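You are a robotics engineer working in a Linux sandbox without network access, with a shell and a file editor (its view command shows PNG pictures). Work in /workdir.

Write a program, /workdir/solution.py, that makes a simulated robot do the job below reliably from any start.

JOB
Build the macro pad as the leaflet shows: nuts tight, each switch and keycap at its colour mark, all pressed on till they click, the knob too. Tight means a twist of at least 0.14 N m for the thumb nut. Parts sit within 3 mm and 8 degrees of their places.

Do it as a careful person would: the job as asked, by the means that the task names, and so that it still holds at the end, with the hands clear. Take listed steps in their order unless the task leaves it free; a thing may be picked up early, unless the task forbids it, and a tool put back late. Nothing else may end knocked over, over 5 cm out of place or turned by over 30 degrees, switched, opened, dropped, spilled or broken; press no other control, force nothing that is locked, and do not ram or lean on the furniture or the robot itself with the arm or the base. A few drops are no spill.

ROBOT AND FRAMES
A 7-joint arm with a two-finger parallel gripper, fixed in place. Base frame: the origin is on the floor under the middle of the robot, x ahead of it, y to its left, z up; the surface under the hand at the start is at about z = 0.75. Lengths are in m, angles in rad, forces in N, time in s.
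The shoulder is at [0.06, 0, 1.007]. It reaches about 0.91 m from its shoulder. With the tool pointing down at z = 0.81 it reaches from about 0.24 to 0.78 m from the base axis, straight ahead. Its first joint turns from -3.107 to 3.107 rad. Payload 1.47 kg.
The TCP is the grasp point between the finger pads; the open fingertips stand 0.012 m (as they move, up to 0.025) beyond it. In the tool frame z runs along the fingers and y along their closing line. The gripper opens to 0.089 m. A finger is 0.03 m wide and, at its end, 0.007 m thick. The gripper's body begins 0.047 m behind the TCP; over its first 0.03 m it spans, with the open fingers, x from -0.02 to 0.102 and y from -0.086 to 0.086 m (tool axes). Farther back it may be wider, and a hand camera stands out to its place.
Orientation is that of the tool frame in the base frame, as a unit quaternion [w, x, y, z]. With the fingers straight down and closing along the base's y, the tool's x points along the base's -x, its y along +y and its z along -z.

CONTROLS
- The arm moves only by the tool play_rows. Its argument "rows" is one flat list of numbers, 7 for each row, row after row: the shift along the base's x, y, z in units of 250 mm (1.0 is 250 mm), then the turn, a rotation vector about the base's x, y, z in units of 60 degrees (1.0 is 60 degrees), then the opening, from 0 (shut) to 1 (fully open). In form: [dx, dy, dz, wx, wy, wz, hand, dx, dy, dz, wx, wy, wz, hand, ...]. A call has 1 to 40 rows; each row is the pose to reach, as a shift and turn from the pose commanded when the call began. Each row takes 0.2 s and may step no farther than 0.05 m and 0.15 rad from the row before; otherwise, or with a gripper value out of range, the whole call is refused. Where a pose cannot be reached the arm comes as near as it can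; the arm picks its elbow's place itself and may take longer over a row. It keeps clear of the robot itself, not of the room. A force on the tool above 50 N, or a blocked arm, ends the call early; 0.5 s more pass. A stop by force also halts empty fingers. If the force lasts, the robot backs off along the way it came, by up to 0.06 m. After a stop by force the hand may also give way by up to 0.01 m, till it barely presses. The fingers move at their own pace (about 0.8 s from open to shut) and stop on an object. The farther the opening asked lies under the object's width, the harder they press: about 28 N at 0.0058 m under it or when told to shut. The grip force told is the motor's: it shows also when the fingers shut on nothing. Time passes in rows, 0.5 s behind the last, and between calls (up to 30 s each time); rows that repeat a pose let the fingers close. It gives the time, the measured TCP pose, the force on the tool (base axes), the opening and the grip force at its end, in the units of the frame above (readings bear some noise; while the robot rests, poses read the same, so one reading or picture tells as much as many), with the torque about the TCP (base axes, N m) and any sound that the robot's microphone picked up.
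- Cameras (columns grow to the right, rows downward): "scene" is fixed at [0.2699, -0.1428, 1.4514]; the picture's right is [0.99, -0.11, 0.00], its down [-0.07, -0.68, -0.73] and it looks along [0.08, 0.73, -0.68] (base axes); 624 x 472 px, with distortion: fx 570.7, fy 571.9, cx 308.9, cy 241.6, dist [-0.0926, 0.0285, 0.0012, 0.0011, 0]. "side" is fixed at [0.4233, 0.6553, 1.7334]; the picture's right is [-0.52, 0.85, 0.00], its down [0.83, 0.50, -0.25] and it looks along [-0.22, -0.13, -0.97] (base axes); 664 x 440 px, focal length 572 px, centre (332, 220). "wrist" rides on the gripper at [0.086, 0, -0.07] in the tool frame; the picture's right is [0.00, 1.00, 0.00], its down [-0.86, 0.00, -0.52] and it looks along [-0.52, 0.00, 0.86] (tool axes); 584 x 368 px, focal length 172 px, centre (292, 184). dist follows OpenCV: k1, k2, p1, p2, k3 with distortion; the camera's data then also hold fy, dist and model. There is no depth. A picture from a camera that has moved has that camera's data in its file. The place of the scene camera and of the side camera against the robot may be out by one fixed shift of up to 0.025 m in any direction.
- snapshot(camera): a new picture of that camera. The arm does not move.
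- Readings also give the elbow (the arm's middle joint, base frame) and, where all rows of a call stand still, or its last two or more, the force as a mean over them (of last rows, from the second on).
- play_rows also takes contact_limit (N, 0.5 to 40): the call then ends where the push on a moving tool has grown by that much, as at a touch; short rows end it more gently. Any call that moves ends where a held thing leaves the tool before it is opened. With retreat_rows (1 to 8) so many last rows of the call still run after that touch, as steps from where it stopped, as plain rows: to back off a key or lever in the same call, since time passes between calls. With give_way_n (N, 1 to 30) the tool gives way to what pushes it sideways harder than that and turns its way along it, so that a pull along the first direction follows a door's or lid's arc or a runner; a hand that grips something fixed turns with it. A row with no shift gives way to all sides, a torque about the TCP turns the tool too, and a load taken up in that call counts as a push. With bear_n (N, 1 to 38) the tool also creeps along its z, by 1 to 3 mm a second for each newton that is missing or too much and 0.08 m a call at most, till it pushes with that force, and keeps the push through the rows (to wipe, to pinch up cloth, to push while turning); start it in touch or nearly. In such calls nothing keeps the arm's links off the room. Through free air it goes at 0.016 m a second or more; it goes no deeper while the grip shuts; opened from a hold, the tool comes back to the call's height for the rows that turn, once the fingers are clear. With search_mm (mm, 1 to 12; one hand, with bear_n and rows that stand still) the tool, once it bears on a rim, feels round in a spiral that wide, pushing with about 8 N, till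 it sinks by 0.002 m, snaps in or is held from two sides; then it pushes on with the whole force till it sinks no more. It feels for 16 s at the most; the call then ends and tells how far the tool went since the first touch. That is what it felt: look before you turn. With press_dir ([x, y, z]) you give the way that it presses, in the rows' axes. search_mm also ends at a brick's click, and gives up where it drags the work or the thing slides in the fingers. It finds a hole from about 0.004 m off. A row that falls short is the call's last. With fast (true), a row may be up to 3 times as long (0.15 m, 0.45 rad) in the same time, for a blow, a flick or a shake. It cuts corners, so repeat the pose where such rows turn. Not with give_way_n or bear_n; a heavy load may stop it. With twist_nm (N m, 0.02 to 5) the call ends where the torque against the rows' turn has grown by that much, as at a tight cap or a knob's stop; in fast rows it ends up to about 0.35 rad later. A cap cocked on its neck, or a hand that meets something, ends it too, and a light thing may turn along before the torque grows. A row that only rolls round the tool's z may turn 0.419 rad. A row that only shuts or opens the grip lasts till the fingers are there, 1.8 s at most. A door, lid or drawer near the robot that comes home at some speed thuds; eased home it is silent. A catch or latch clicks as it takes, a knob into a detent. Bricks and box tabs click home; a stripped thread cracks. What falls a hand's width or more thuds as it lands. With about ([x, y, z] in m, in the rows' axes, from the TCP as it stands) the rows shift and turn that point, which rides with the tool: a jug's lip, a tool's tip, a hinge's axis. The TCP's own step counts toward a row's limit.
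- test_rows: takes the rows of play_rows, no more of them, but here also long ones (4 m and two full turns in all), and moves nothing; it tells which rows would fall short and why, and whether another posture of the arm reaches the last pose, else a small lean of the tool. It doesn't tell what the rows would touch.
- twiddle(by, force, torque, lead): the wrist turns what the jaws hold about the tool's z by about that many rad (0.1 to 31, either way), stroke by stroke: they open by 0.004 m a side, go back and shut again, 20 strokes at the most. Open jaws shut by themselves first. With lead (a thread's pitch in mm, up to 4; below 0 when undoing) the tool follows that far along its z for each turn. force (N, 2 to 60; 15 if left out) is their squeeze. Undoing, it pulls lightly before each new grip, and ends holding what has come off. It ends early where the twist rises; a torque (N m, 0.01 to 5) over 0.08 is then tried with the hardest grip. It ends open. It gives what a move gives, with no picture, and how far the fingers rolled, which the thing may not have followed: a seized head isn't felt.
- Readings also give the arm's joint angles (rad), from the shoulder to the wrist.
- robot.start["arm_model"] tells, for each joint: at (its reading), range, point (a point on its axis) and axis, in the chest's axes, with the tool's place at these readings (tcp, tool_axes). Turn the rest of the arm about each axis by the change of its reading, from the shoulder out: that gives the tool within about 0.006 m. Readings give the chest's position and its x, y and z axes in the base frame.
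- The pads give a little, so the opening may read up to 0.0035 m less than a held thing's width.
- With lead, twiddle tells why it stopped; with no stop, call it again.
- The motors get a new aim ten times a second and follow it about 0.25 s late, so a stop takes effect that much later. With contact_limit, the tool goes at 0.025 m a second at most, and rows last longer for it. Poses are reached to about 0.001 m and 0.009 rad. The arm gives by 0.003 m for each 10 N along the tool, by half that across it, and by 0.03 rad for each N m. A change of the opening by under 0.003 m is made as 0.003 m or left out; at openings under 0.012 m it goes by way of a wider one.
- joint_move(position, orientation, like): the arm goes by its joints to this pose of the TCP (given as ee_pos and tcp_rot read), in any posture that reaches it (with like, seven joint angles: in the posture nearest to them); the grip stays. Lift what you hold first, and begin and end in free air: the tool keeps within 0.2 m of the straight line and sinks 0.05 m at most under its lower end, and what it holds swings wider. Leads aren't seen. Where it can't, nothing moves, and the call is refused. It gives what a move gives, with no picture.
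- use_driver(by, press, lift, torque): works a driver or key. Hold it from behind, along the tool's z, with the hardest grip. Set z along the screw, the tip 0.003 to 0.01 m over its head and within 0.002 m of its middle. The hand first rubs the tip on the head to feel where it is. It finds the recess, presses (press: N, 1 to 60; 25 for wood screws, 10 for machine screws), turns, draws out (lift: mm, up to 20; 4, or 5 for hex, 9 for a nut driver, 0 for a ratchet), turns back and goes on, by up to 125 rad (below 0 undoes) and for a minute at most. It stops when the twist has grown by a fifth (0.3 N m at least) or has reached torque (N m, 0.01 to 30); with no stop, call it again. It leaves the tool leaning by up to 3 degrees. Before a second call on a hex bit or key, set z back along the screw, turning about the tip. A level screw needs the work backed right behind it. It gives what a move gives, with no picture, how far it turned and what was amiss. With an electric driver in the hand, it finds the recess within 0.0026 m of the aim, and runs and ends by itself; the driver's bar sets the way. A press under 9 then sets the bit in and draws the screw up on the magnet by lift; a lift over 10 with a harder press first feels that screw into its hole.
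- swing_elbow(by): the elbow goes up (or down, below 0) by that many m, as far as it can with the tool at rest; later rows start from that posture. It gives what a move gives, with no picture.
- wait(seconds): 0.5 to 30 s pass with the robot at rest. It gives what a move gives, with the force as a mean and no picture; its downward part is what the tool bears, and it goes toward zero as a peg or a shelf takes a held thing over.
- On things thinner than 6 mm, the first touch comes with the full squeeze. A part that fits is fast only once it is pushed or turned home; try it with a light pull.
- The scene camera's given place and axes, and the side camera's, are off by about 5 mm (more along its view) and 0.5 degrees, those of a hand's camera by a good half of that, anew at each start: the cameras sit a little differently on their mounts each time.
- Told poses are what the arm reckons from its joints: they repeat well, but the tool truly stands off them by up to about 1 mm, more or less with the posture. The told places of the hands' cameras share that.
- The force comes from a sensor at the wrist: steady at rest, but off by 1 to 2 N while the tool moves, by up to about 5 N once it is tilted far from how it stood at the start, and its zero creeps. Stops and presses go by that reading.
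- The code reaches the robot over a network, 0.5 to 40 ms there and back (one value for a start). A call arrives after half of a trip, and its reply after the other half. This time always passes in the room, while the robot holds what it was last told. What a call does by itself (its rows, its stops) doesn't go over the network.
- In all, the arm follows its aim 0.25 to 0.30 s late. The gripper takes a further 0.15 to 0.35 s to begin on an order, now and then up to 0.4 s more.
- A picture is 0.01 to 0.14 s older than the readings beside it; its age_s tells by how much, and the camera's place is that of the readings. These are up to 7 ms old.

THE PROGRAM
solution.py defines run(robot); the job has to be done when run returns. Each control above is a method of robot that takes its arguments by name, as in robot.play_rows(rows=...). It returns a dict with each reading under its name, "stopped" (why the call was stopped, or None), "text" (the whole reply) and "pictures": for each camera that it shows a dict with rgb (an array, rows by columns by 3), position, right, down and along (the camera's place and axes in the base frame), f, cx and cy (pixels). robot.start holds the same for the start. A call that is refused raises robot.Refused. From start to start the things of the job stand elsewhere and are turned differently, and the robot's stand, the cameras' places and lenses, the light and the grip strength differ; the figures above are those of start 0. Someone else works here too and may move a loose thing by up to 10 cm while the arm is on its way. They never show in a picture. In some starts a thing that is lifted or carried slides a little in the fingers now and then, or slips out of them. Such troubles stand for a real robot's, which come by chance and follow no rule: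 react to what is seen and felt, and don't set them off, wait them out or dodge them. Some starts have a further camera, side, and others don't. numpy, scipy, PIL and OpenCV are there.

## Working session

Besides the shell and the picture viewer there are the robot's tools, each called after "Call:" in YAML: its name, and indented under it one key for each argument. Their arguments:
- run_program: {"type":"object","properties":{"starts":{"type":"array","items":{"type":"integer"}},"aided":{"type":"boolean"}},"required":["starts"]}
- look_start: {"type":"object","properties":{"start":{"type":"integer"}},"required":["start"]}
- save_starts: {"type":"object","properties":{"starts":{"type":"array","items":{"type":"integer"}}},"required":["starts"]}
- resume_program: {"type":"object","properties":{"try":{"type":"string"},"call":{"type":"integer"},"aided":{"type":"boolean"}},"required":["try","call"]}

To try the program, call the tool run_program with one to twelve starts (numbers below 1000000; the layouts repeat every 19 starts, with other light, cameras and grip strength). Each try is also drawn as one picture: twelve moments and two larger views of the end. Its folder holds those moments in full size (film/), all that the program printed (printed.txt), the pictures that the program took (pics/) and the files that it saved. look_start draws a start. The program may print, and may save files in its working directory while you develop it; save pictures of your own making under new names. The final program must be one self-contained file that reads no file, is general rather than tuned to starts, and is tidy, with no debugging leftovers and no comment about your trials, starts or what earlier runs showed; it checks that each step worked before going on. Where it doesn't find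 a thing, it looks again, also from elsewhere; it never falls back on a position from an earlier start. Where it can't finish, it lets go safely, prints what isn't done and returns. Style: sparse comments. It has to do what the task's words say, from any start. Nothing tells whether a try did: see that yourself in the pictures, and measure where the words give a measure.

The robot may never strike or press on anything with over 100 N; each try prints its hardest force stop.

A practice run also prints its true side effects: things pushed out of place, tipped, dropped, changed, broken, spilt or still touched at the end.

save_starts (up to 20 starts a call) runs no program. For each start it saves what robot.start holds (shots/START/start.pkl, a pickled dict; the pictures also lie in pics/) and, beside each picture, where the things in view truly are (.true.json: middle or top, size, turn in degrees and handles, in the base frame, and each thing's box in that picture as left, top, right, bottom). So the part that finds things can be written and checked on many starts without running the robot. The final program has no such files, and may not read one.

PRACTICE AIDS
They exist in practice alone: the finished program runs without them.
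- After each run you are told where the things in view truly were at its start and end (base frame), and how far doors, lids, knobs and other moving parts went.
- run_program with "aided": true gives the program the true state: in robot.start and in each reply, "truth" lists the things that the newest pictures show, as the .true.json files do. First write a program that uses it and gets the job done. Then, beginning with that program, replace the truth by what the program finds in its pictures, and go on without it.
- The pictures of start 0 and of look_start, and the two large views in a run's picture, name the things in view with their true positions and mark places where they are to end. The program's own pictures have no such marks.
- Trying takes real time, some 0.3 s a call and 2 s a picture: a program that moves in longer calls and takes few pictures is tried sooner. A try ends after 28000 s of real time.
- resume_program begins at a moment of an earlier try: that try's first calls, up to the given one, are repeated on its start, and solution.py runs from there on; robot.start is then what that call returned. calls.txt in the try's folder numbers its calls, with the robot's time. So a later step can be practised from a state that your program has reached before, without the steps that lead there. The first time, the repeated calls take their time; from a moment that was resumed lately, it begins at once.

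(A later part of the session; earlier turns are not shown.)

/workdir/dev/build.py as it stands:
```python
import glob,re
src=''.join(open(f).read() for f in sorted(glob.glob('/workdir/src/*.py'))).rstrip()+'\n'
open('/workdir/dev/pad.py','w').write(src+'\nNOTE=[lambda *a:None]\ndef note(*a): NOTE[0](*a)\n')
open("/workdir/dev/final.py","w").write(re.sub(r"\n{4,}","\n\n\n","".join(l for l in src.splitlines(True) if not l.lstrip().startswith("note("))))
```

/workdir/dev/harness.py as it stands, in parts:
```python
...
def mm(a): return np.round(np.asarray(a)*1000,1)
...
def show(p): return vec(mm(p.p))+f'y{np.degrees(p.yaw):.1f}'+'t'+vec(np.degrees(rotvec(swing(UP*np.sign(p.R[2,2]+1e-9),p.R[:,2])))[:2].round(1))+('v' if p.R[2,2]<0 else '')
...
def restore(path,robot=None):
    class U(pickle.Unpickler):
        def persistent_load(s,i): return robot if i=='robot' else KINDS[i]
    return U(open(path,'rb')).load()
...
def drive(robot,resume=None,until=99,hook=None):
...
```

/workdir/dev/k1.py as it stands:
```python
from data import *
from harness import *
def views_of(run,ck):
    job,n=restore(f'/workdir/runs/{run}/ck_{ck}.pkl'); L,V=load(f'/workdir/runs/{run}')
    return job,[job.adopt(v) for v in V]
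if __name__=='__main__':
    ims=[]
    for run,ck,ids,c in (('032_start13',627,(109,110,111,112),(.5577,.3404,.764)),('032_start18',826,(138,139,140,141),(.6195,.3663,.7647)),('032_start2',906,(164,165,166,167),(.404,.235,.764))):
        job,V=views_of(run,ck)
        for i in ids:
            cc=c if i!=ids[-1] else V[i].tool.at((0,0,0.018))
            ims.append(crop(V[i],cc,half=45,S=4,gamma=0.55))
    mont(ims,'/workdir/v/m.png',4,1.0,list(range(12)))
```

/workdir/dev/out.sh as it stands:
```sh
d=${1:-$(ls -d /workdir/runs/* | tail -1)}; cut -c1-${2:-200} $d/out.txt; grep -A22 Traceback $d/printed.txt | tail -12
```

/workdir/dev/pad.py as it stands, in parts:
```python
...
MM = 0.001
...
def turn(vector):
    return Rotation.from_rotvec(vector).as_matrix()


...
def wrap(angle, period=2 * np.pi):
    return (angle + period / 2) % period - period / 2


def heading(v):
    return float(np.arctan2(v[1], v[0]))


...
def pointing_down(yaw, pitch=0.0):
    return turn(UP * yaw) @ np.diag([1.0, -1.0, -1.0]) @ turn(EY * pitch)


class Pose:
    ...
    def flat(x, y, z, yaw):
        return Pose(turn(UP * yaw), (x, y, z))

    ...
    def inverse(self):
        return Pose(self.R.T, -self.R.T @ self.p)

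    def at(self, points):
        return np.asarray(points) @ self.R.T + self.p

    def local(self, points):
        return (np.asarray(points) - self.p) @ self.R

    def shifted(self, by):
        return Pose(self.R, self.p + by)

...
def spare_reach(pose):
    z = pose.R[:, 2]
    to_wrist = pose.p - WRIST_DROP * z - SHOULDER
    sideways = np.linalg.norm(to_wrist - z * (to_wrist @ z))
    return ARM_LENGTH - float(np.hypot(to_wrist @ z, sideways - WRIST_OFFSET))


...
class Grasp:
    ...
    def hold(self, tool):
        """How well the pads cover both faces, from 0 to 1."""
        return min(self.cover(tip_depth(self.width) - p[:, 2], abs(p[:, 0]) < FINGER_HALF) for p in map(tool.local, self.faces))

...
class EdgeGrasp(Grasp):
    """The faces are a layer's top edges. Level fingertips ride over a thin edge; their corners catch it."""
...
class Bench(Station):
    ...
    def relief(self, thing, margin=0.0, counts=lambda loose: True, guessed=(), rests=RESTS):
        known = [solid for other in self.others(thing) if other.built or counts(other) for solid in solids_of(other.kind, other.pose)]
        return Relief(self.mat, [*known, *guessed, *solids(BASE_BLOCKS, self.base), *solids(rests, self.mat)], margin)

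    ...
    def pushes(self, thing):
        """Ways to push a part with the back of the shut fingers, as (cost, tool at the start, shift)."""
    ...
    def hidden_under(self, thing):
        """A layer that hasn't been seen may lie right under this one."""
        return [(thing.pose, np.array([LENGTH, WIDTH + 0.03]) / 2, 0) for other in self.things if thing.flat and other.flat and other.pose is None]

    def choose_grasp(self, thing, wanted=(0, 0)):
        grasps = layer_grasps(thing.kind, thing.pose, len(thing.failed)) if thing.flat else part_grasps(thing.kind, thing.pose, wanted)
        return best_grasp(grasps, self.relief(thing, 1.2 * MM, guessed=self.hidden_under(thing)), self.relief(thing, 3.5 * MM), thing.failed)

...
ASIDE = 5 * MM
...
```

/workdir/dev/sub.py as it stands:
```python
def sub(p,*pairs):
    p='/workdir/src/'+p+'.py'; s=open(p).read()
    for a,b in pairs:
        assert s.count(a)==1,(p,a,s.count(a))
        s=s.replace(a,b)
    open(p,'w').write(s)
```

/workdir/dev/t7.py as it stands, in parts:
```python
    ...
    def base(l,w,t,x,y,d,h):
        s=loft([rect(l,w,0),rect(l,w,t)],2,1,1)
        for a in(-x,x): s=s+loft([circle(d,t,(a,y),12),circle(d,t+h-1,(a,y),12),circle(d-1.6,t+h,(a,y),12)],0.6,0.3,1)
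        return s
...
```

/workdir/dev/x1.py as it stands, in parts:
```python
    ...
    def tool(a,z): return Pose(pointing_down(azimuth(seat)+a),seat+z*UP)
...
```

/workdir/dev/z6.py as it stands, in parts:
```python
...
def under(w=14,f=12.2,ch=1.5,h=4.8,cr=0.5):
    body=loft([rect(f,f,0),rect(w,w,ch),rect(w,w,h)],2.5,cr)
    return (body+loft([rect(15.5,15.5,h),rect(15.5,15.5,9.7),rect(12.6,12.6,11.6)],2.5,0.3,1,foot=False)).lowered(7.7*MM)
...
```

```bash
cd /workdir; bash dev/out.sh runs/079_start414 130 | sed -n 1,34p;  bash dev/out.sh runs/079_start414 130 | awk '/-- circuit board call 707/{f=1} /-- spacer/{f=0} f' | head -16; bash dev/out.sh runs/079_start414 130 | awk '/-- orange switch/{f=1} f' | head -18; bash dev/out.sh runs/079_start457 130 | awk '/-- switch plate call 197/{f=1} f' | head -20
```

```text
0/0 mat [292 380 756]y-45.0t[0 0]
27/12 mat [321.6 392.2 755.3]y-44.9t[0 0] 0.76 [-1.8 -2.5 3.6]y0.0t[-0.2 -0]
27/12 circuit board 0.76 [193.7 522 764.9]y137.2t[-1.1 1.1]
27/12 spacer 0.89 [118.9 471.9 763.7]y-44.9t[-0.8 0.7]
27/12 switch plate 0.14 [419.7 121.6 771.5]y-57.6t[11.2 -21.6]
27/12 base 0.92 [424.4 410.1 755.3]y-44.9t[0 0]
27/12 missing ['switch plate']
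36/16 pad 0.75 0.61 [-0.5 -0.2 0]y0.0t[0 0]
36/16 bases [423.1 411.1 754.9]y-44.9t[0 0] [424.7 409.3 755.4]y-44.9t[0 0] 0.30
-- circuit board call 36 97s
40/18 confirm circuit board 0.80 [193.3 522.3 764.5]y137.3t[0.2 -0.6]
40/18 grasp True 0.84 0.35 54.0m 64.0m [7.5 0 26]y180.0t[0 16]v
43/19 hover 0.76 [-0 -0 -0]y-0.1t[0 0]
45/19 gripped 54.4m [-0.1 -0.4 0.8] -4.4m
51/20 pad 0.51 0.55 [0.3 -0 0]y-0.1t[0 0]
55/21 in hand 0.75 [-1.6 0.3 1.2]y-0.2t[-0.1 0.6]
59/21 try [0 0 0]mm [0 -0.3 -3.6]y0.2t[-0.3 0.1] [-0.8 -0.1 -1.5] True
64/21 try [-0.7 0.4 -1.2]mm [-0.6 0.1 -4.6]y0.4t[0.3 -0] [0.4 -1.4 -1.5] True
65/22 in hand 0.80 [0.7 0 -1.2]y0.1t[-0.6 -2.9]
67/23 in hand 0.83 [0 -0.1 0.4]y-0.0t[-0 0.1]
71/23 try [-0.8 0.3 -1]mm [-0.9 0.7 -5.5]y0.1t[-0 0.1] [-0.5 0.2 0.4] True
72/24 in hand 0.81 [-0.4 -0.2 -0.1]y-0.3t[-0.5 -4.4]
74/25 in hand 0.79 [-0.1 0.4 0.9]y0.1t[0.1 0.2]
78/25 try [-1.1 -0.2 -0.5]mm [-1.5 -0.2 -1]y-0.2t[-0.1 0.2] [-0.9 0.2 0.2] True
83/25 try [0.1 0.5 -0.1]mm [-0.7 1.2 -0]y0.1t[0.4 -0.2] [-2.3 2.1 -2.2] True
87/25 try [-0.8 -0.1 -0.1]mm [-0.2 -0.1 0.3]y-0.1t[0.1 0.6] [-2.2 2.5 -1.9] True
89/26 in hand 0.80 [-1.5 -0.2 4.1]y0.5t[1.4 -5.4]
93/26 try [-1 -0.4 0.7]mm [-0.8 0.1 -3.3]y0.0t[0.4 -0.2] [-2.5 2 -0.6] True
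96/26 try [-1.1 -0.5 1.4]mm [-0.6 -0.6 -2.1]y0.1t[-0 0.1] [-2.3 2.5 -1.5] True
101/26 try [-1.4 -0.4 4.1]mm [-0.7 -0.3 -3.9]y0.2t[-0.2 -0.3] [-1.4 -0.1 0.2] True
103/27 in hand 0.80 [-1.8 -0 1.6]y0.0t[0.1 -4.4]
105/28 in hand 0.83 [0 -0.2 -0.4]y-0.1t[-0.2 -0]
105/28 set down [208.4 522.9 789.9]y135.5t[22.5 22.9]v
115/30 stray spacer 0.48 [129.3 472.6 768.4]y-45.5t[0.5 -0.1]
-- circuit board call 707 702s
711/116 confirm circuit board 0.79 [208.1 541.8 764.7]y-45.4t[-0.4 -1]
711/116 grasp True 0.84 0.35 54.0m 64.0m [7.5 0 26]y-180.0t[-0 16]v
714/117 hover 0.76 [0.3 -0.4 -0]y0.0t[0 0]
716/117 gripped 54.0m [-0.2 -0.6 -0.4] -5.4m
721/118 pad 0.50 0.60 [-0.4 -0.2 0]y-0.1t[0 0]
725/119 in hand 0.80 [-1.4 0.3 5.1]y0.2t[0.2 -1.8]
728/119 try [0 0 0]mm [-0.1 0.1 -1.4]y0.0t[-0.5 0.1] [-0.5 -0.2 -1.3] True
731/119 try [1 -0 0.5]mm [0.9 0.4 -0.5]y-0.0t[-0.1 0] [-0.5 -0.6 -0.3] True
736/119 try [-1.1 -0.2 -0.5]mm [-0.5 -0.3 -11.1]y-0.0t[-0.1 0] [-0.5 -0.5 -1.1] False
737/120 in hand 0.78 [0.3 -0.4 -0.2]y-0.1t[-0 -0.1]
744/122 confirm circuit board 0.59 [424 409.2 768.4]y-44.9t[0.9 -0.8]
744/122 BUILT circuit board
-- orange switch call 1113 1145s
1118/177 confirm orange switch 23.2m [298.7 429.5 764]y45.6t[0 0]
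1118/177 search orange switch [330.6 450.2 764.3]y25.8t[0 0]
1122/179 confirm orange switch 0.70 [330.5 450.1 763.4]y24.9t[0 0]
1122/179 no grasp
1122/179 nudge [306.5 462.7 782.7]y45.0t[0 0]v [17 -17 0]mm
-- orange switch call 1126 1156s
1131/181 confirm orange switch 0.68 [345 437.7 763.5]y52.1t[0 0]
1131/181 no grasp
1131/181 nudge None None
-- orange switch call 1131 1159s
1135/183 confirm orange switch 0.60 [343.7 436.1 762.1]y-38.5t[29.6 -28.1]
1135/183 no grasp
1135/183 nudge None None
-- orange switch call 1135 1162s
1139/185 confirm orange switch 0.67 [345 437.9 764.5]y50.9t[0 0]
1139/185 no grasp
1139/185 nudge None None
-- switch plate call 197 222s
201/58 confirm switch plate 0.69 [254.6 638.7 762.6]y137.3t[-0.3 -0.3]
201/58 grasp True 0.0m 1.00 54.0m 64.0m [0 0 18.8]y-180.0t[-0 0]v
204/59 hover 0.70 [-0.1 0 -0]y-0.1t[0 -0]
206/59 gripped 53.9m [-0.1 -0.4 -0.1] -0.3m
212/60 pad 0.91 0.89 [1 -0.6 0]y0.3t[0 0]
  #213 play_rows [0.5325, 0.5157, 0.8285] F [-0.2, 0.0, -0.1] o 0.0427 stopped in row 4: the held thing left the tool; the command
213/60 SLIPPED [532.7 515.7 775.1]y-45.3t[-0.1 -0.1]
-- switch plate call 213 234s
217/62 confirm switch plate 0.32 [529.4 517 776.4]y134.9t[5.3 -5.2]
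217/62 search switch plate [561.8 546.2 772.5]y-44.6t[-7.8 10.1]
221/64 confirm switch plate 0.65 [558.4 542.3 765.9]y-45.3t[-24.7 25.4]
-- switch plate call 221 257s
225/66 confirm switch plate 0.74 [558 542.2 765.2]y-45.3t[-25.8 26.3]
-- switch plate call 225 260s
229/68 confirm switch plate 0.65 [558.1 542.4 765.5]y-45.4t[-24.8 25.4]
-- switch plate call 229 267s
233/70 confirm switch plate 0.71 [558.1 542.2 765.5]y-45.3t[-25.3 25.7]
-- switch plate call 233 270s
237/72 confirm switch plate 0.65 [558.2 542.5 765.6]y-45.4t[-24.8 25.3]
```

```bash
cd /workdir; python3 - <<'E'
import sys; sys.path.insert(0,'dev')
from sub import sub
sub('h_bench',
('''        gap = self.relief(thing, -1.5 * MM, guessed=self.hidden_under(thing)).gap(tool.at(tips))
''','''        # feeling for a hidden layer gives a deeper hold, but may bring that layer along, so it waits for a miss
        gap = self.relief(thing, -1.5 * MM, guessed=self.hidden_under(thing) if thing.failed else ()).gap(tool.at(tips))
'''),
("for aside in np.array([0, 8, -8]) * MM:","for aside in np.array([0, 8, -8, 14, -14]) * MM:"))
sub('f_grasp',
("for o in (0, -8, 8))}:","for o in (0, -8, 8, -12.5, 12.5))}:"),
("+ 30 * abs(offset)\n","+ 6000 * offset ** 2\n"),
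('''            for pitch in np.radians([24, 32, 40]):
                R = pose.R @ pointing_down(yaw, pitch)
                yield EdgeGrasp(R, pose.at((x, 0, 0)), faces, pose.R[:, 2], 2 * MM, -13 * MM, False, 4 + 40 * abs(x) + pitch)
''','''            for pitch in np.radians([24, 32, 40, 48, 56, 64]):
                R, offset = pose.R @ pointing_down(yaw, pitch), -(9.5 + 5.4 * pitch) * MM
                yield EdgeGrasp(R, pose.at((x, 0, 0)), faces, pose.R[:, 2], 2 * MM, offset, False, 4 + 40 * abs(x) + 2 * pitch)
'''))
E
python3 dev/build.py; cat > dev/t4.py <<'E'
import sys; sys.path.insert(0,'/workdir/dev')
from k1 import *
job,n=restore('/workdir/runs/079_start457/ck_229.pkl'); t=job.things[2]
g=job.choose_grasp(t); print(show(t.pose)); print(g and (show(g.tool),g.cost,g.width,spare_reach(g.tool),show(t.pose.inverse()@g.tool)))
for ck in (1126,1131,1135,1139):
    job,n=restore(f'/workdir/runs/079_start414/ck_{ck}.pkl'); t=job.things[6]; t0=time.time()
    g=job.choose_grasp(t,(0,ASIDE)); print(show(job.base.inverse()@t.pose),g and (show(job.base.inverse()@g.tool),g.cost,g.hold(g.tool)),len(list(job.pushes(t))),round(time.time()-t0,1))
E
python3 dev/t4.py
```

```text
[558.1 542.4 765.5]y-45.4t[-24.8 25.4]
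('[560.8 551.9 791.6]y44.6t[9 -8.7]v', np.float64(13.875516081914556), 0.03020000000000015, 0.030836865236561706, '[-5 -8.2 26.2]y90.0t[48 -0]v')
[-73.4 -36.9 7.8]y70.4t[0 0] None 4 0.5
[-74.8 -35.8 7.7]y97.8t[0 0] ('[-73.1 -48.2 30.9]y97.8t[0 0]v', np.float64(8.9375), 0.2428571440264686) 2 0.5
[-74.6 -37.8 6.7]y7.4t[40.6 1.9] ('[-73 -50.2 25.6]y97.4t[0 0]v', np.float64(12.494195178426143), 0.448745585141282) 0 0.4
[-75 -35.7 7.7]y97.8t[0 0] ('[-73.3 -48.1 30.9]y97.8t[0 0]v', np.float64(8.9375), 0.2428571440264686) 2 0.5
```

```bash
cd /workdir; cat > solution.py <<'E'
import sys; sys.path.insert(0,'/workdir/dev')
from harness import *
def run(robot):
    if robot.start['time']<600: drive(robot,resume='079_start457/ck_229.pkl',until=3)
    else: drive(robot,resume='079_start414/ck_1131.pkl',until=7)
E
```

```text
(no output)
```

Call:
resume_program:
  try: "079_start457"
  call: 229

```text
start 457: the program ran to its end; ended at 451 s after 59 calls; force stops 0; side effects: none; picture: runs/080_start457/film.png
truly, at the start (base frame, m): circuit board middle [0.253, 0.667, 0.773], turned 143.0 degrees; spacer frame middle [0.225, 0.579, 0.766], turned -45.0 degrees; switch plate middle [0.21, 0.674, 0.764], turned 134.0 degrees; thumb nut middle [0.649, 0.398, 0.761], turned -45.0 degrees; thumb nut middle [0.66, 0.31, 0.761], turned -51.0 degrees; red key switch middle [0.525, 0.418, 0.764], turned -123.0 degrees; orange key switch middle [0.374, 0.561, 0.764], turned 92.0 degrees; yellow key switch middle [0.583, 0.336, 0.764], turned -45.0 degrees; green key switch middle [0.425, 0.477, 0.764], turned 47.0 degrees; blue key switch middle [0.548, 0.325, 0.764], turned 151.0 degrees; purple key switch middle [0.477, 0.442, 0.764], turned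 -45.0 degrees; red keycap middle [0.385, 0.455, 0.761], turned -152.0 degrees; orange keycap middle [0.474, 0.287, 0.761], turned 3.0 degrees; yellow keycap middle [0.438, 0.407, 0.761], turned 30.0 degrees; green keycap middle [0.534, 0.287, 0.761], turned -45.0 degrees; blue keycap middle [0.334, 0.434, 0.761], turned -17.0 degrees
truly, at the end (base frame, m): circuit board middle [0.529, 0.516, 0.779], turned -45.0 degrees; spacer frame middle [0.53, 0.515, 0.774], turned -45.0 degrees; switch plate middle [0.531, 0.516, 0.777], turned -45.0 degrees; thumb nut middle [0.649, 0.398, 0.761], turned -45.0 degrees; thumb nut middle [0.66, 0.31, 0.761], turned -51.0 degrees; red key switch middle [0.525, 0.418, 0.764], turned -123.0 degrees; orange key switch middle [0.374, 0.561, 0.764], turned 92.0 degrees; yellow key switch middle [0.583, 0.336, 0.764], turned -45.0 degrees; green key switch middle [0.426, 0.477, 0.764], turned 47.0 degrees; blue key switch middle [0.548, 0.325, 0.764], turned 151.0 degrees; purple key switch middle [0.477, 0.442, 0.764], turned -45.0 degrees; red keycap middle [0.385, 0.455, 0.761], turned -152.0 degrees; orange keycap middle [0.474, 0.287, 0.761], turned 3.0 degrees; yellow keycap middle [0.438, 0.407, 0.761], turned 30.0 degrees; green keycap middle [0.534, 0.287, 0.761], turned -45.0 degrees; blue keycap middle [0.334, 0.434, 0.761], turned -17.0 degrees
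```

Call:
resume_program:
  try: "079_start414"
  call: 1131

```text
start 414: the program ran to its end; ended at 1599 s after 50 calls; force stops 0; side effects: none; picture: runs/081_start414/film.png
truly, at the start (base frame, m): circuit board middle [0.194, 0.522, 0.775], turned 137.0 degrees; spacer frame middle [0.119, 0.472, 0.766], turned -45.0 degrees; switch plate middle [0.18, 0.534, 0.765], turned -45.0 degrees; thumb nut middle [0.543, 0.292, 0.761], turned -45.0 degrees; thumb nut middle [0.629, 0.259, 0.761], turned 45.0 degrees; red key switch middle [0.376, 0.289, 0.764], turned 104.0 degrees; orange key switch middle [0.302, 0.43, 0.764], turned 140.0 degrees; yellow key switch middle [0.505, 0.201, 0.764], turned -80.0 degrees; green key switch middle [0.318, 0.355, 0.764], turned 170.0 degrees; blue key switch middle [0.426, 0.23, 0.764], turned 41.0 degrees; purple key switch middle [0.407, 0.352, 0.764], turned 176.0 degrees; red keycap middle [0.286, 0.322, 0.761], turned -45.0 degrees; orange keycap middle [0.388, 0.162, 0.761], turned 92.0 degrees; yellow keycap middle [0.275, 0.268, 0.761], turned -20.0 degrees; green keycap middle [0.411, 0.122, 0.761], turned 130.0 degrees; blue keycap middle [0.234, 0.308, 0.761], turned 72.0 degrees
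truly, at the end (base frame, m): circuit board middle [0.423, 0.409, 0.779], turned -45.0 degrees; spacer frame middle [0.423, 0.409, 0.774], turned -45.0 degrees; switch plate middle [0.423, 0.409, 0.776], turned -45.0 degrees; thumb nut middle [0.5, 0.343, 0.783], turned 21.0 degrees; thumb nut middle [0.358, 0.487, 0.783], turned -94.0 degrees; red key switch middle [0.373, 0.46, 0.78], turned 135.0 degrees; orange key switch middle [0.388, 0.444, 0.78], turned -136.0 degrees; yellow key switch middle [0.505, 0.202, 0.764], turned -80.0 degrees; green key switch middle [0.318, 0.355, 0.764], turned 169.0 degrees; blue key switch middle [0.427, 0.231, 0.764], turned 41.0 degrees; purple key switch middle [0.407, 0.352, 0.764], turned 176.0 degrees; red keycap middle [0.287, 0.322, 0.761], turned -45.0 degrees; orange keycap middle [0.389, 0.163, 0.761], turned 92.0 degrees; yellow keycap middle [0.275, 0.269, 0.761], turned -20.0 degrees; green keycap middle [0.411, 0.123, 0.761], turned 130.0 degrees; blue keycap middle [0.234, 0.308, 0.761], turned 72.0 degrees
```

```bash
cd /workdir; bash dev/out.sh runs/080_start457 130 | head -40;  bash dev/out.sh runs/081_start414 130 | head -30
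```

```text
-- switch plate call 229 0s
233/2 confirm switch plate 0.71 [558.1 542.3 765.3]y-45.3t[-25.4 25.8]
233/2 grasp False 13.88 0.35 30.2m 40.2m [-5 -8.2 26.2]y90.0t[48 -0]v
236/3 hover 0.68 [-0 -0.4 -0.3]y-0.0t[0 0]
238/3 gripped 30.4m [-0.4 -0.2 0.2] 0.5m
241/4 in hand 0.76 [0.2 0 -0.2]y-0.1t[0 -2.7]
241/4 set down [279 564.1 789.3]y44.5t[35.6 -36.2]v
-- switch plate call 247 13s
247/4 twisted [2.3 0.8 -1.1 2.3 -0.3 -0.4 1.1]
250/4 untwisted [1.2 0.4 0 1.6 -0 1.1 0.4]
254/6 confirm switch plate 0.70 [289.9 566.4 761]y-45.5t[-1.9 -2.2]
254/6 grasp True 0.0m 1.00 54.0m 64.0m [0 0 18.8]y-180.0t[0 -0]v
257/7 hover 0.65 [0 -0.1 -0]y-0.0t[-0 -0]
259/7 gripped 53.9m [-0.5 -0.3 0] -0.3m
264/8 pad 0.91 0.91 [1.1 -1 0]y0.2t[0 0]
267/9 in hand 0.70 [0.1 0.6 0.5]y0.0t[0.8 -0.1]
271/9 try [0 0 0]mm [-0.1 0.1 -8.5]y-0.2t[-0.2 0.5] [-0.2 0 -0.9] False
272/10 in hand 0.72 [0.1 -0.1 -0.3]y-0.0t[-0.1 0.1]
279/12 confirm switch plate 0.63 [532.1 515.3 774]y-45.2t[1.2 -1.2]
-- switch plate call 283 39s
287/16 confirm switch plate 0.65 [532.4 515.4 774.6]y-45.2t[0.8 -1.3]
287/16 BUILT switch plate
ALL DONE
end 288 48s
-- orange switch call 1131 0s
1135/2 confirm orange switch 0.65 [344.7 437.7 763.7]y50.6t[0 0]
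1135/2 grasp False 8.94 0.24 15.5m 25.5m [-12.5 -0 23.2]y0.0t[0 0]v
1138/3 hover 0.32 [-0.8 -0.1 0]y0.1t[0 0]
1140/3 gripped 15.6m [0.3 -0.3 -0.4] -0.4m
1143/4 in hand 0.61 [0 0.1 0.1]y-0.0t[-0 -0]
1143/4 set down [322 403.1 785.7]y57.0t[-0.1 0.1]v
-- orange switch call 1149 11s
1153/6 confirm orange switch 0.74 [329.5 414 763.9]y56.7t[0 0]
1153/6 grasp True 0.15 0.39 15.5m 25.5m [-5 -0 23.2]y0.0t[0 0]v
1156/7 hover 0.75 [-0.9 0.2 0]y-0.1t[0 0]
1158/7 gripped 15.6m [0.6 -0.3 -0.6] -0.2m
1163/8 pad 0.73 0.70 [0.1 0 0]y0.2t[0 0]
1163/8 in hand 0.55 [-0.6 0 -0.5]y0.0t[-0 -0]
1169/8 search 0.4m [0.8 -1.8 -7.2]mm False stopped in row 10: it sank and bears again, or is held from two sides;
1170/8 bear -0.1m False
1179/8 press 16 [-3.7 -6.9 16.5] True -0.5m
1179/8 BUILT orange switch
ALL DONE
end 1181 50s
```

```bash
cd /workdir; cat > dev/mc1.py <<'E'
import sys; sys.path.insert(0,'/workdir/dev')
from k1 import *
import re
rng=np.random.default_rng(1)
def ck(run,name):
    for l in open(f'/workdir/runs/{run}/out.txt'):
        if l.startswith('-- '+name): return restore(f'/workdir/runs/{run}/ck_{l.split(" call ")[1].split()[0]}.pkl')[0]
for run in sys.argv[1:]:
  for name in ('thumb nut','green switch','green keycap','knob'):
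    job=ck(run,name); t=next(t for t in job.things if not t.built); k=t.kind; dead=[];N=0;push=0
    for o in job.things:
        if not o.built and o is not t: o.pose=None
    while N<30:
        state=rng.choice(3,p=(0.4,0.4,0.2)); R=Pose.flat(0,0,0,rng.uniform(0,7)).R@turn(EX*[0,np.pi/2,np.pi][state])
        p=job.base.at((rng.uniform(-0.14,0.14),rng.uniform(-0.07,0.07),0)); pose=Pose(R,p); rel=job.relief(t); pts=pose.at(k.hull)
        pose=pose.shifted(-UP*rel.gap(pts)); under=rel(pose.at(k.hull))
        if rel(pose.p)<under.max()-MM: continue
        N+=1; t.pose=pose; t.failed=[]
        if job.choose_grasp(t,(0,ASIDE)) is None:
            if next(job.pushes(t),None): push+=1
            else: dead.append((int(state),*mm(job.base.local(pose.p)).round().tolist(),round(np.degrees(wrap(heading(R[:,0])-job.base.yaw,np.pi)))))
    print(run,name,'r',round(np.hypot(*(job.base.p-SHOULDER)[:2]),2),'push',push,'dead',dead,flush=True)
E
(python3 dev/mc1.py 077_start400 > v/a.txt &  python3 dev/mc1.py 079_start413 > v/b.txt; wait); cat v/a.txt v/b.txt | cut -c1-400
```

```text
077_start400 thumb nut r 0.7 push 0 dead []
077_start400 green switch r 0.7 push 0 dead []
077_start400 green keycap r 0.7 push 0 dead [(0, 88.0, 67.0, -0.0, 64), (2, -93.0, 58.0, -0.0, -47)]
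077_start400 knob r 0.7 push 0 dead []
079_start413 thumb nut r 0.55 push 0 dead []
079_start413 green switch r 0.55 push 0 dead []
079_start413 green keycap r 0.55 push 0 dead []
079_start413 knob r 0.55 push 0 dead []
```

```bash
cd /workdir; cat > dev/mc2.py <<'E'
import sys; sys.path.insert(0,'/workdir/dev')
from k1 import *
rng=np.random.default_rng(1)
def ck(run,name):
    for l in open(f'/workdir/runs/{run}/out.txt'):
        if l.startswith('-- '+name): return restore(f'/workdir/runs/{run}/ck_{l.split(" call ")[1].split()[0]}.pkl')[0]
for run in sys.argv[1:]:
  for name,h in (('circuit board',13),('spacer',16),('switch plate',20)):
    job=ck(run,name); t=next(t for t in job.things if not t.built); k=t.kind; res=[]
    for o in job.things:
        if not o.built and o is not t: o.pose=Pose.flat(0,-1,0.76,0)
    for side in (-1,1):
      for th in (0,20,30,40,55,70):
        a=np.radians(th); flip=Pose.flat(0,0,0,np.pi*rng.integers(2))
        low=side*(27+(h/np.tan(a) if th else 56)); mid=np.array([rng.uniform(-20,20),low-side*27*np.cos(a),27*np.sin(a)])*MM
        t.pose=job.base@Pose(turn(EX*-side*a),mid)@flip; out=''
        for m in (0,2):
            t.failed=[Pose.flat(9,9,9,0)]*m; g=job.choose_grasp(t)
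            out+='-' if g is None else 'R' if g.ready else 's' if g.width<0.009 else 'r' if abs(g.tool.R[:,1]@t.pose.R[:,0])>0.9 else 'v'
        res.append(f'{side*th if th else side}:{out}')
    print(run,name,round(np.hypot(*(job.base.p-SHOULDER)[:2]),2),*res,flush=True)
E
(python3 dev/mc2.py 077_start400 077_start407 > v/a.txt &  python3 dev/mc2.py 079_start413 079_start412 > v/b.txt; wait); cat v/a.txt v/b.txt | cut -c1-400
```

```text
077_start400 circuit board 0.7 -1:ss -20:ss -30:ss -40:ss -55:ss -70:ss 1:ss 20:ss 30:ss 40:ss 55:ss 70:ss
077_start400 spacer 0.7 -1:Rr -20:Rv -30:Rv -40:Rv -55:Rs -70:ss 1:rr 20:rr 30:vv 40:vv 55:ss 70:ss
077_start400 switch plate 0.7 -1:rr -20:rr -30:rr -40:rr -55:rr -70:rr 1:rr 20:rr 30:rr 40:rr 55:rr 70:--
077_start407 circuit board 0.65 -1:ss -20:ss -30:ss -40:ss -55:ss -70:ss 1:ss 20:ss 30:ss 40:ss 55:ss 70:ss
077_start407 spacer 0.65 -1:Rr -20:Rv -30:Rv -40:Rv -55:Rs -70:ss 1:Rr 20:vv 30:vv 40:vv 55:ss 70:ss
077_start407 switch plate 0.65 -1:rr -20:rr -30:rr -40:rr -55:rr -70:rr 1:rr 20:rr 30:rr 40:rr 55:rr 70:rr
079_start413 circuit board 0.55 -1:ss -20:ss -30:ss -40:ss -55:ss -70:ss 1:ss 20:Rs 30:Rs 40:ss 55:ss 70:ss
079_start413 spacer 0.55 -1:Rr -20:Rv -30:Rv -40:Rv -55:Rs -70:ss 1:Rr 20:Rv 30:Rv 40:vv 55:ss 70:ss
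079_start413 switch plate 0.55 -1:rr -20:rr -30:rr -40:rr -55:rr -70:rr 1:rr 20:rr 30:rr 40:rr 55:rr 70:rr
079_start412 circuit board 0.66 -1:ss -20:ss -30:ss -40:ss -55:ss -70:ss 1:ss 20:ss 30:ss 40:ss 55:ss 70:ss
079_start412 spacer 0.66 -1:Rr -20:Rv -30:Rv -40:Rv -55:Rs -70:ss 1:rr 20:vv 30:vv 40:vv 55:ss 70:ss
079_start412 switch plate 0.66 -1:rr -20:rr -30:rr -40:rr -55:rr -70:rr 1:rr 20:rr 30:rr 40:rr 55:rr 70:--
```

```bash
cd /workdir && python3 dev/build.py && python3 dev/lint.py; wc -l dev/final.py src/*.py; cat dev/sol.sh; cat dev/sum.sh; ls runs | tail -5; df -h . | tail -1
```

```text
unused def run
unused global _
unused global _
default never overridden evolve rounds
default never overridden fit_part span
default never overridden between turn_step
default never overridden hide_gripper margin
unused arg looks pose
unused arg unlikely R
longest 149 comments 33
  1949 dev/final.py
    84 src/a_geom.py
   138 src/b_view.py
   216 src/c_fit.py
    67 src/d_calib.py
   361 src/e_parts.py
   138 src/f_arm.py
   137 src/f_grasp.py
   122 src/g_eyes.py
   310 src/h_bench.py
   417 src/i_job.py
  3939 total
cd /workdir; python3 dev/build.py
printf "import sys; sys.path.insert(0,'/workdir/dev')\nfrom harness import *\ndef run(robot):\n    drive(robot$1)\n" > solution.py
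# compact summary of a batch: bash dev/sum.sh 033
for d in /workdir/runs/$1_*; do echo "== $(basename $d) $(tail -2 $d/out.txt | tr '\n' ' ' | cut -c1-110) $(grep -c Traceback $d/printed.txt)tb"
 python3 - $d <<'P'
import sys,re,collections
L=open(sys.argv[1]+'/out.txt').read().splitlines(); A=collections.OrderedDict(); ev=[]
for l in L:
    if l.startswith('--'):
        n=l[3:].split(' call ')[0]; A.setdefault(n,[]).append(l.split(' call ')[1].split()[0])
    m=re.match(r'(\d+)/\d+ (SLIPPED|search [a-z]|find pad|missed|no grasp|twin|held fast|snagged|fly stopped|twisted|missing \[\')',l)
    if m: ev.append(m.group(1)+':'+m.group(2).replace(' ','_'))
print('   ',' '.join(f"{n.replace(' ','_')}@{','.join(c)}" for n,c in A.items() if len(c)>1+(n=='thumb nut')),'|',' '.join(ev[:30]),'| tries',sum(' try ' in l for l in L))
P
done
079_start415
079_start416
079_start457
080_start457
081_start414
/dev/vda        252G   13G   69G  16% /
```

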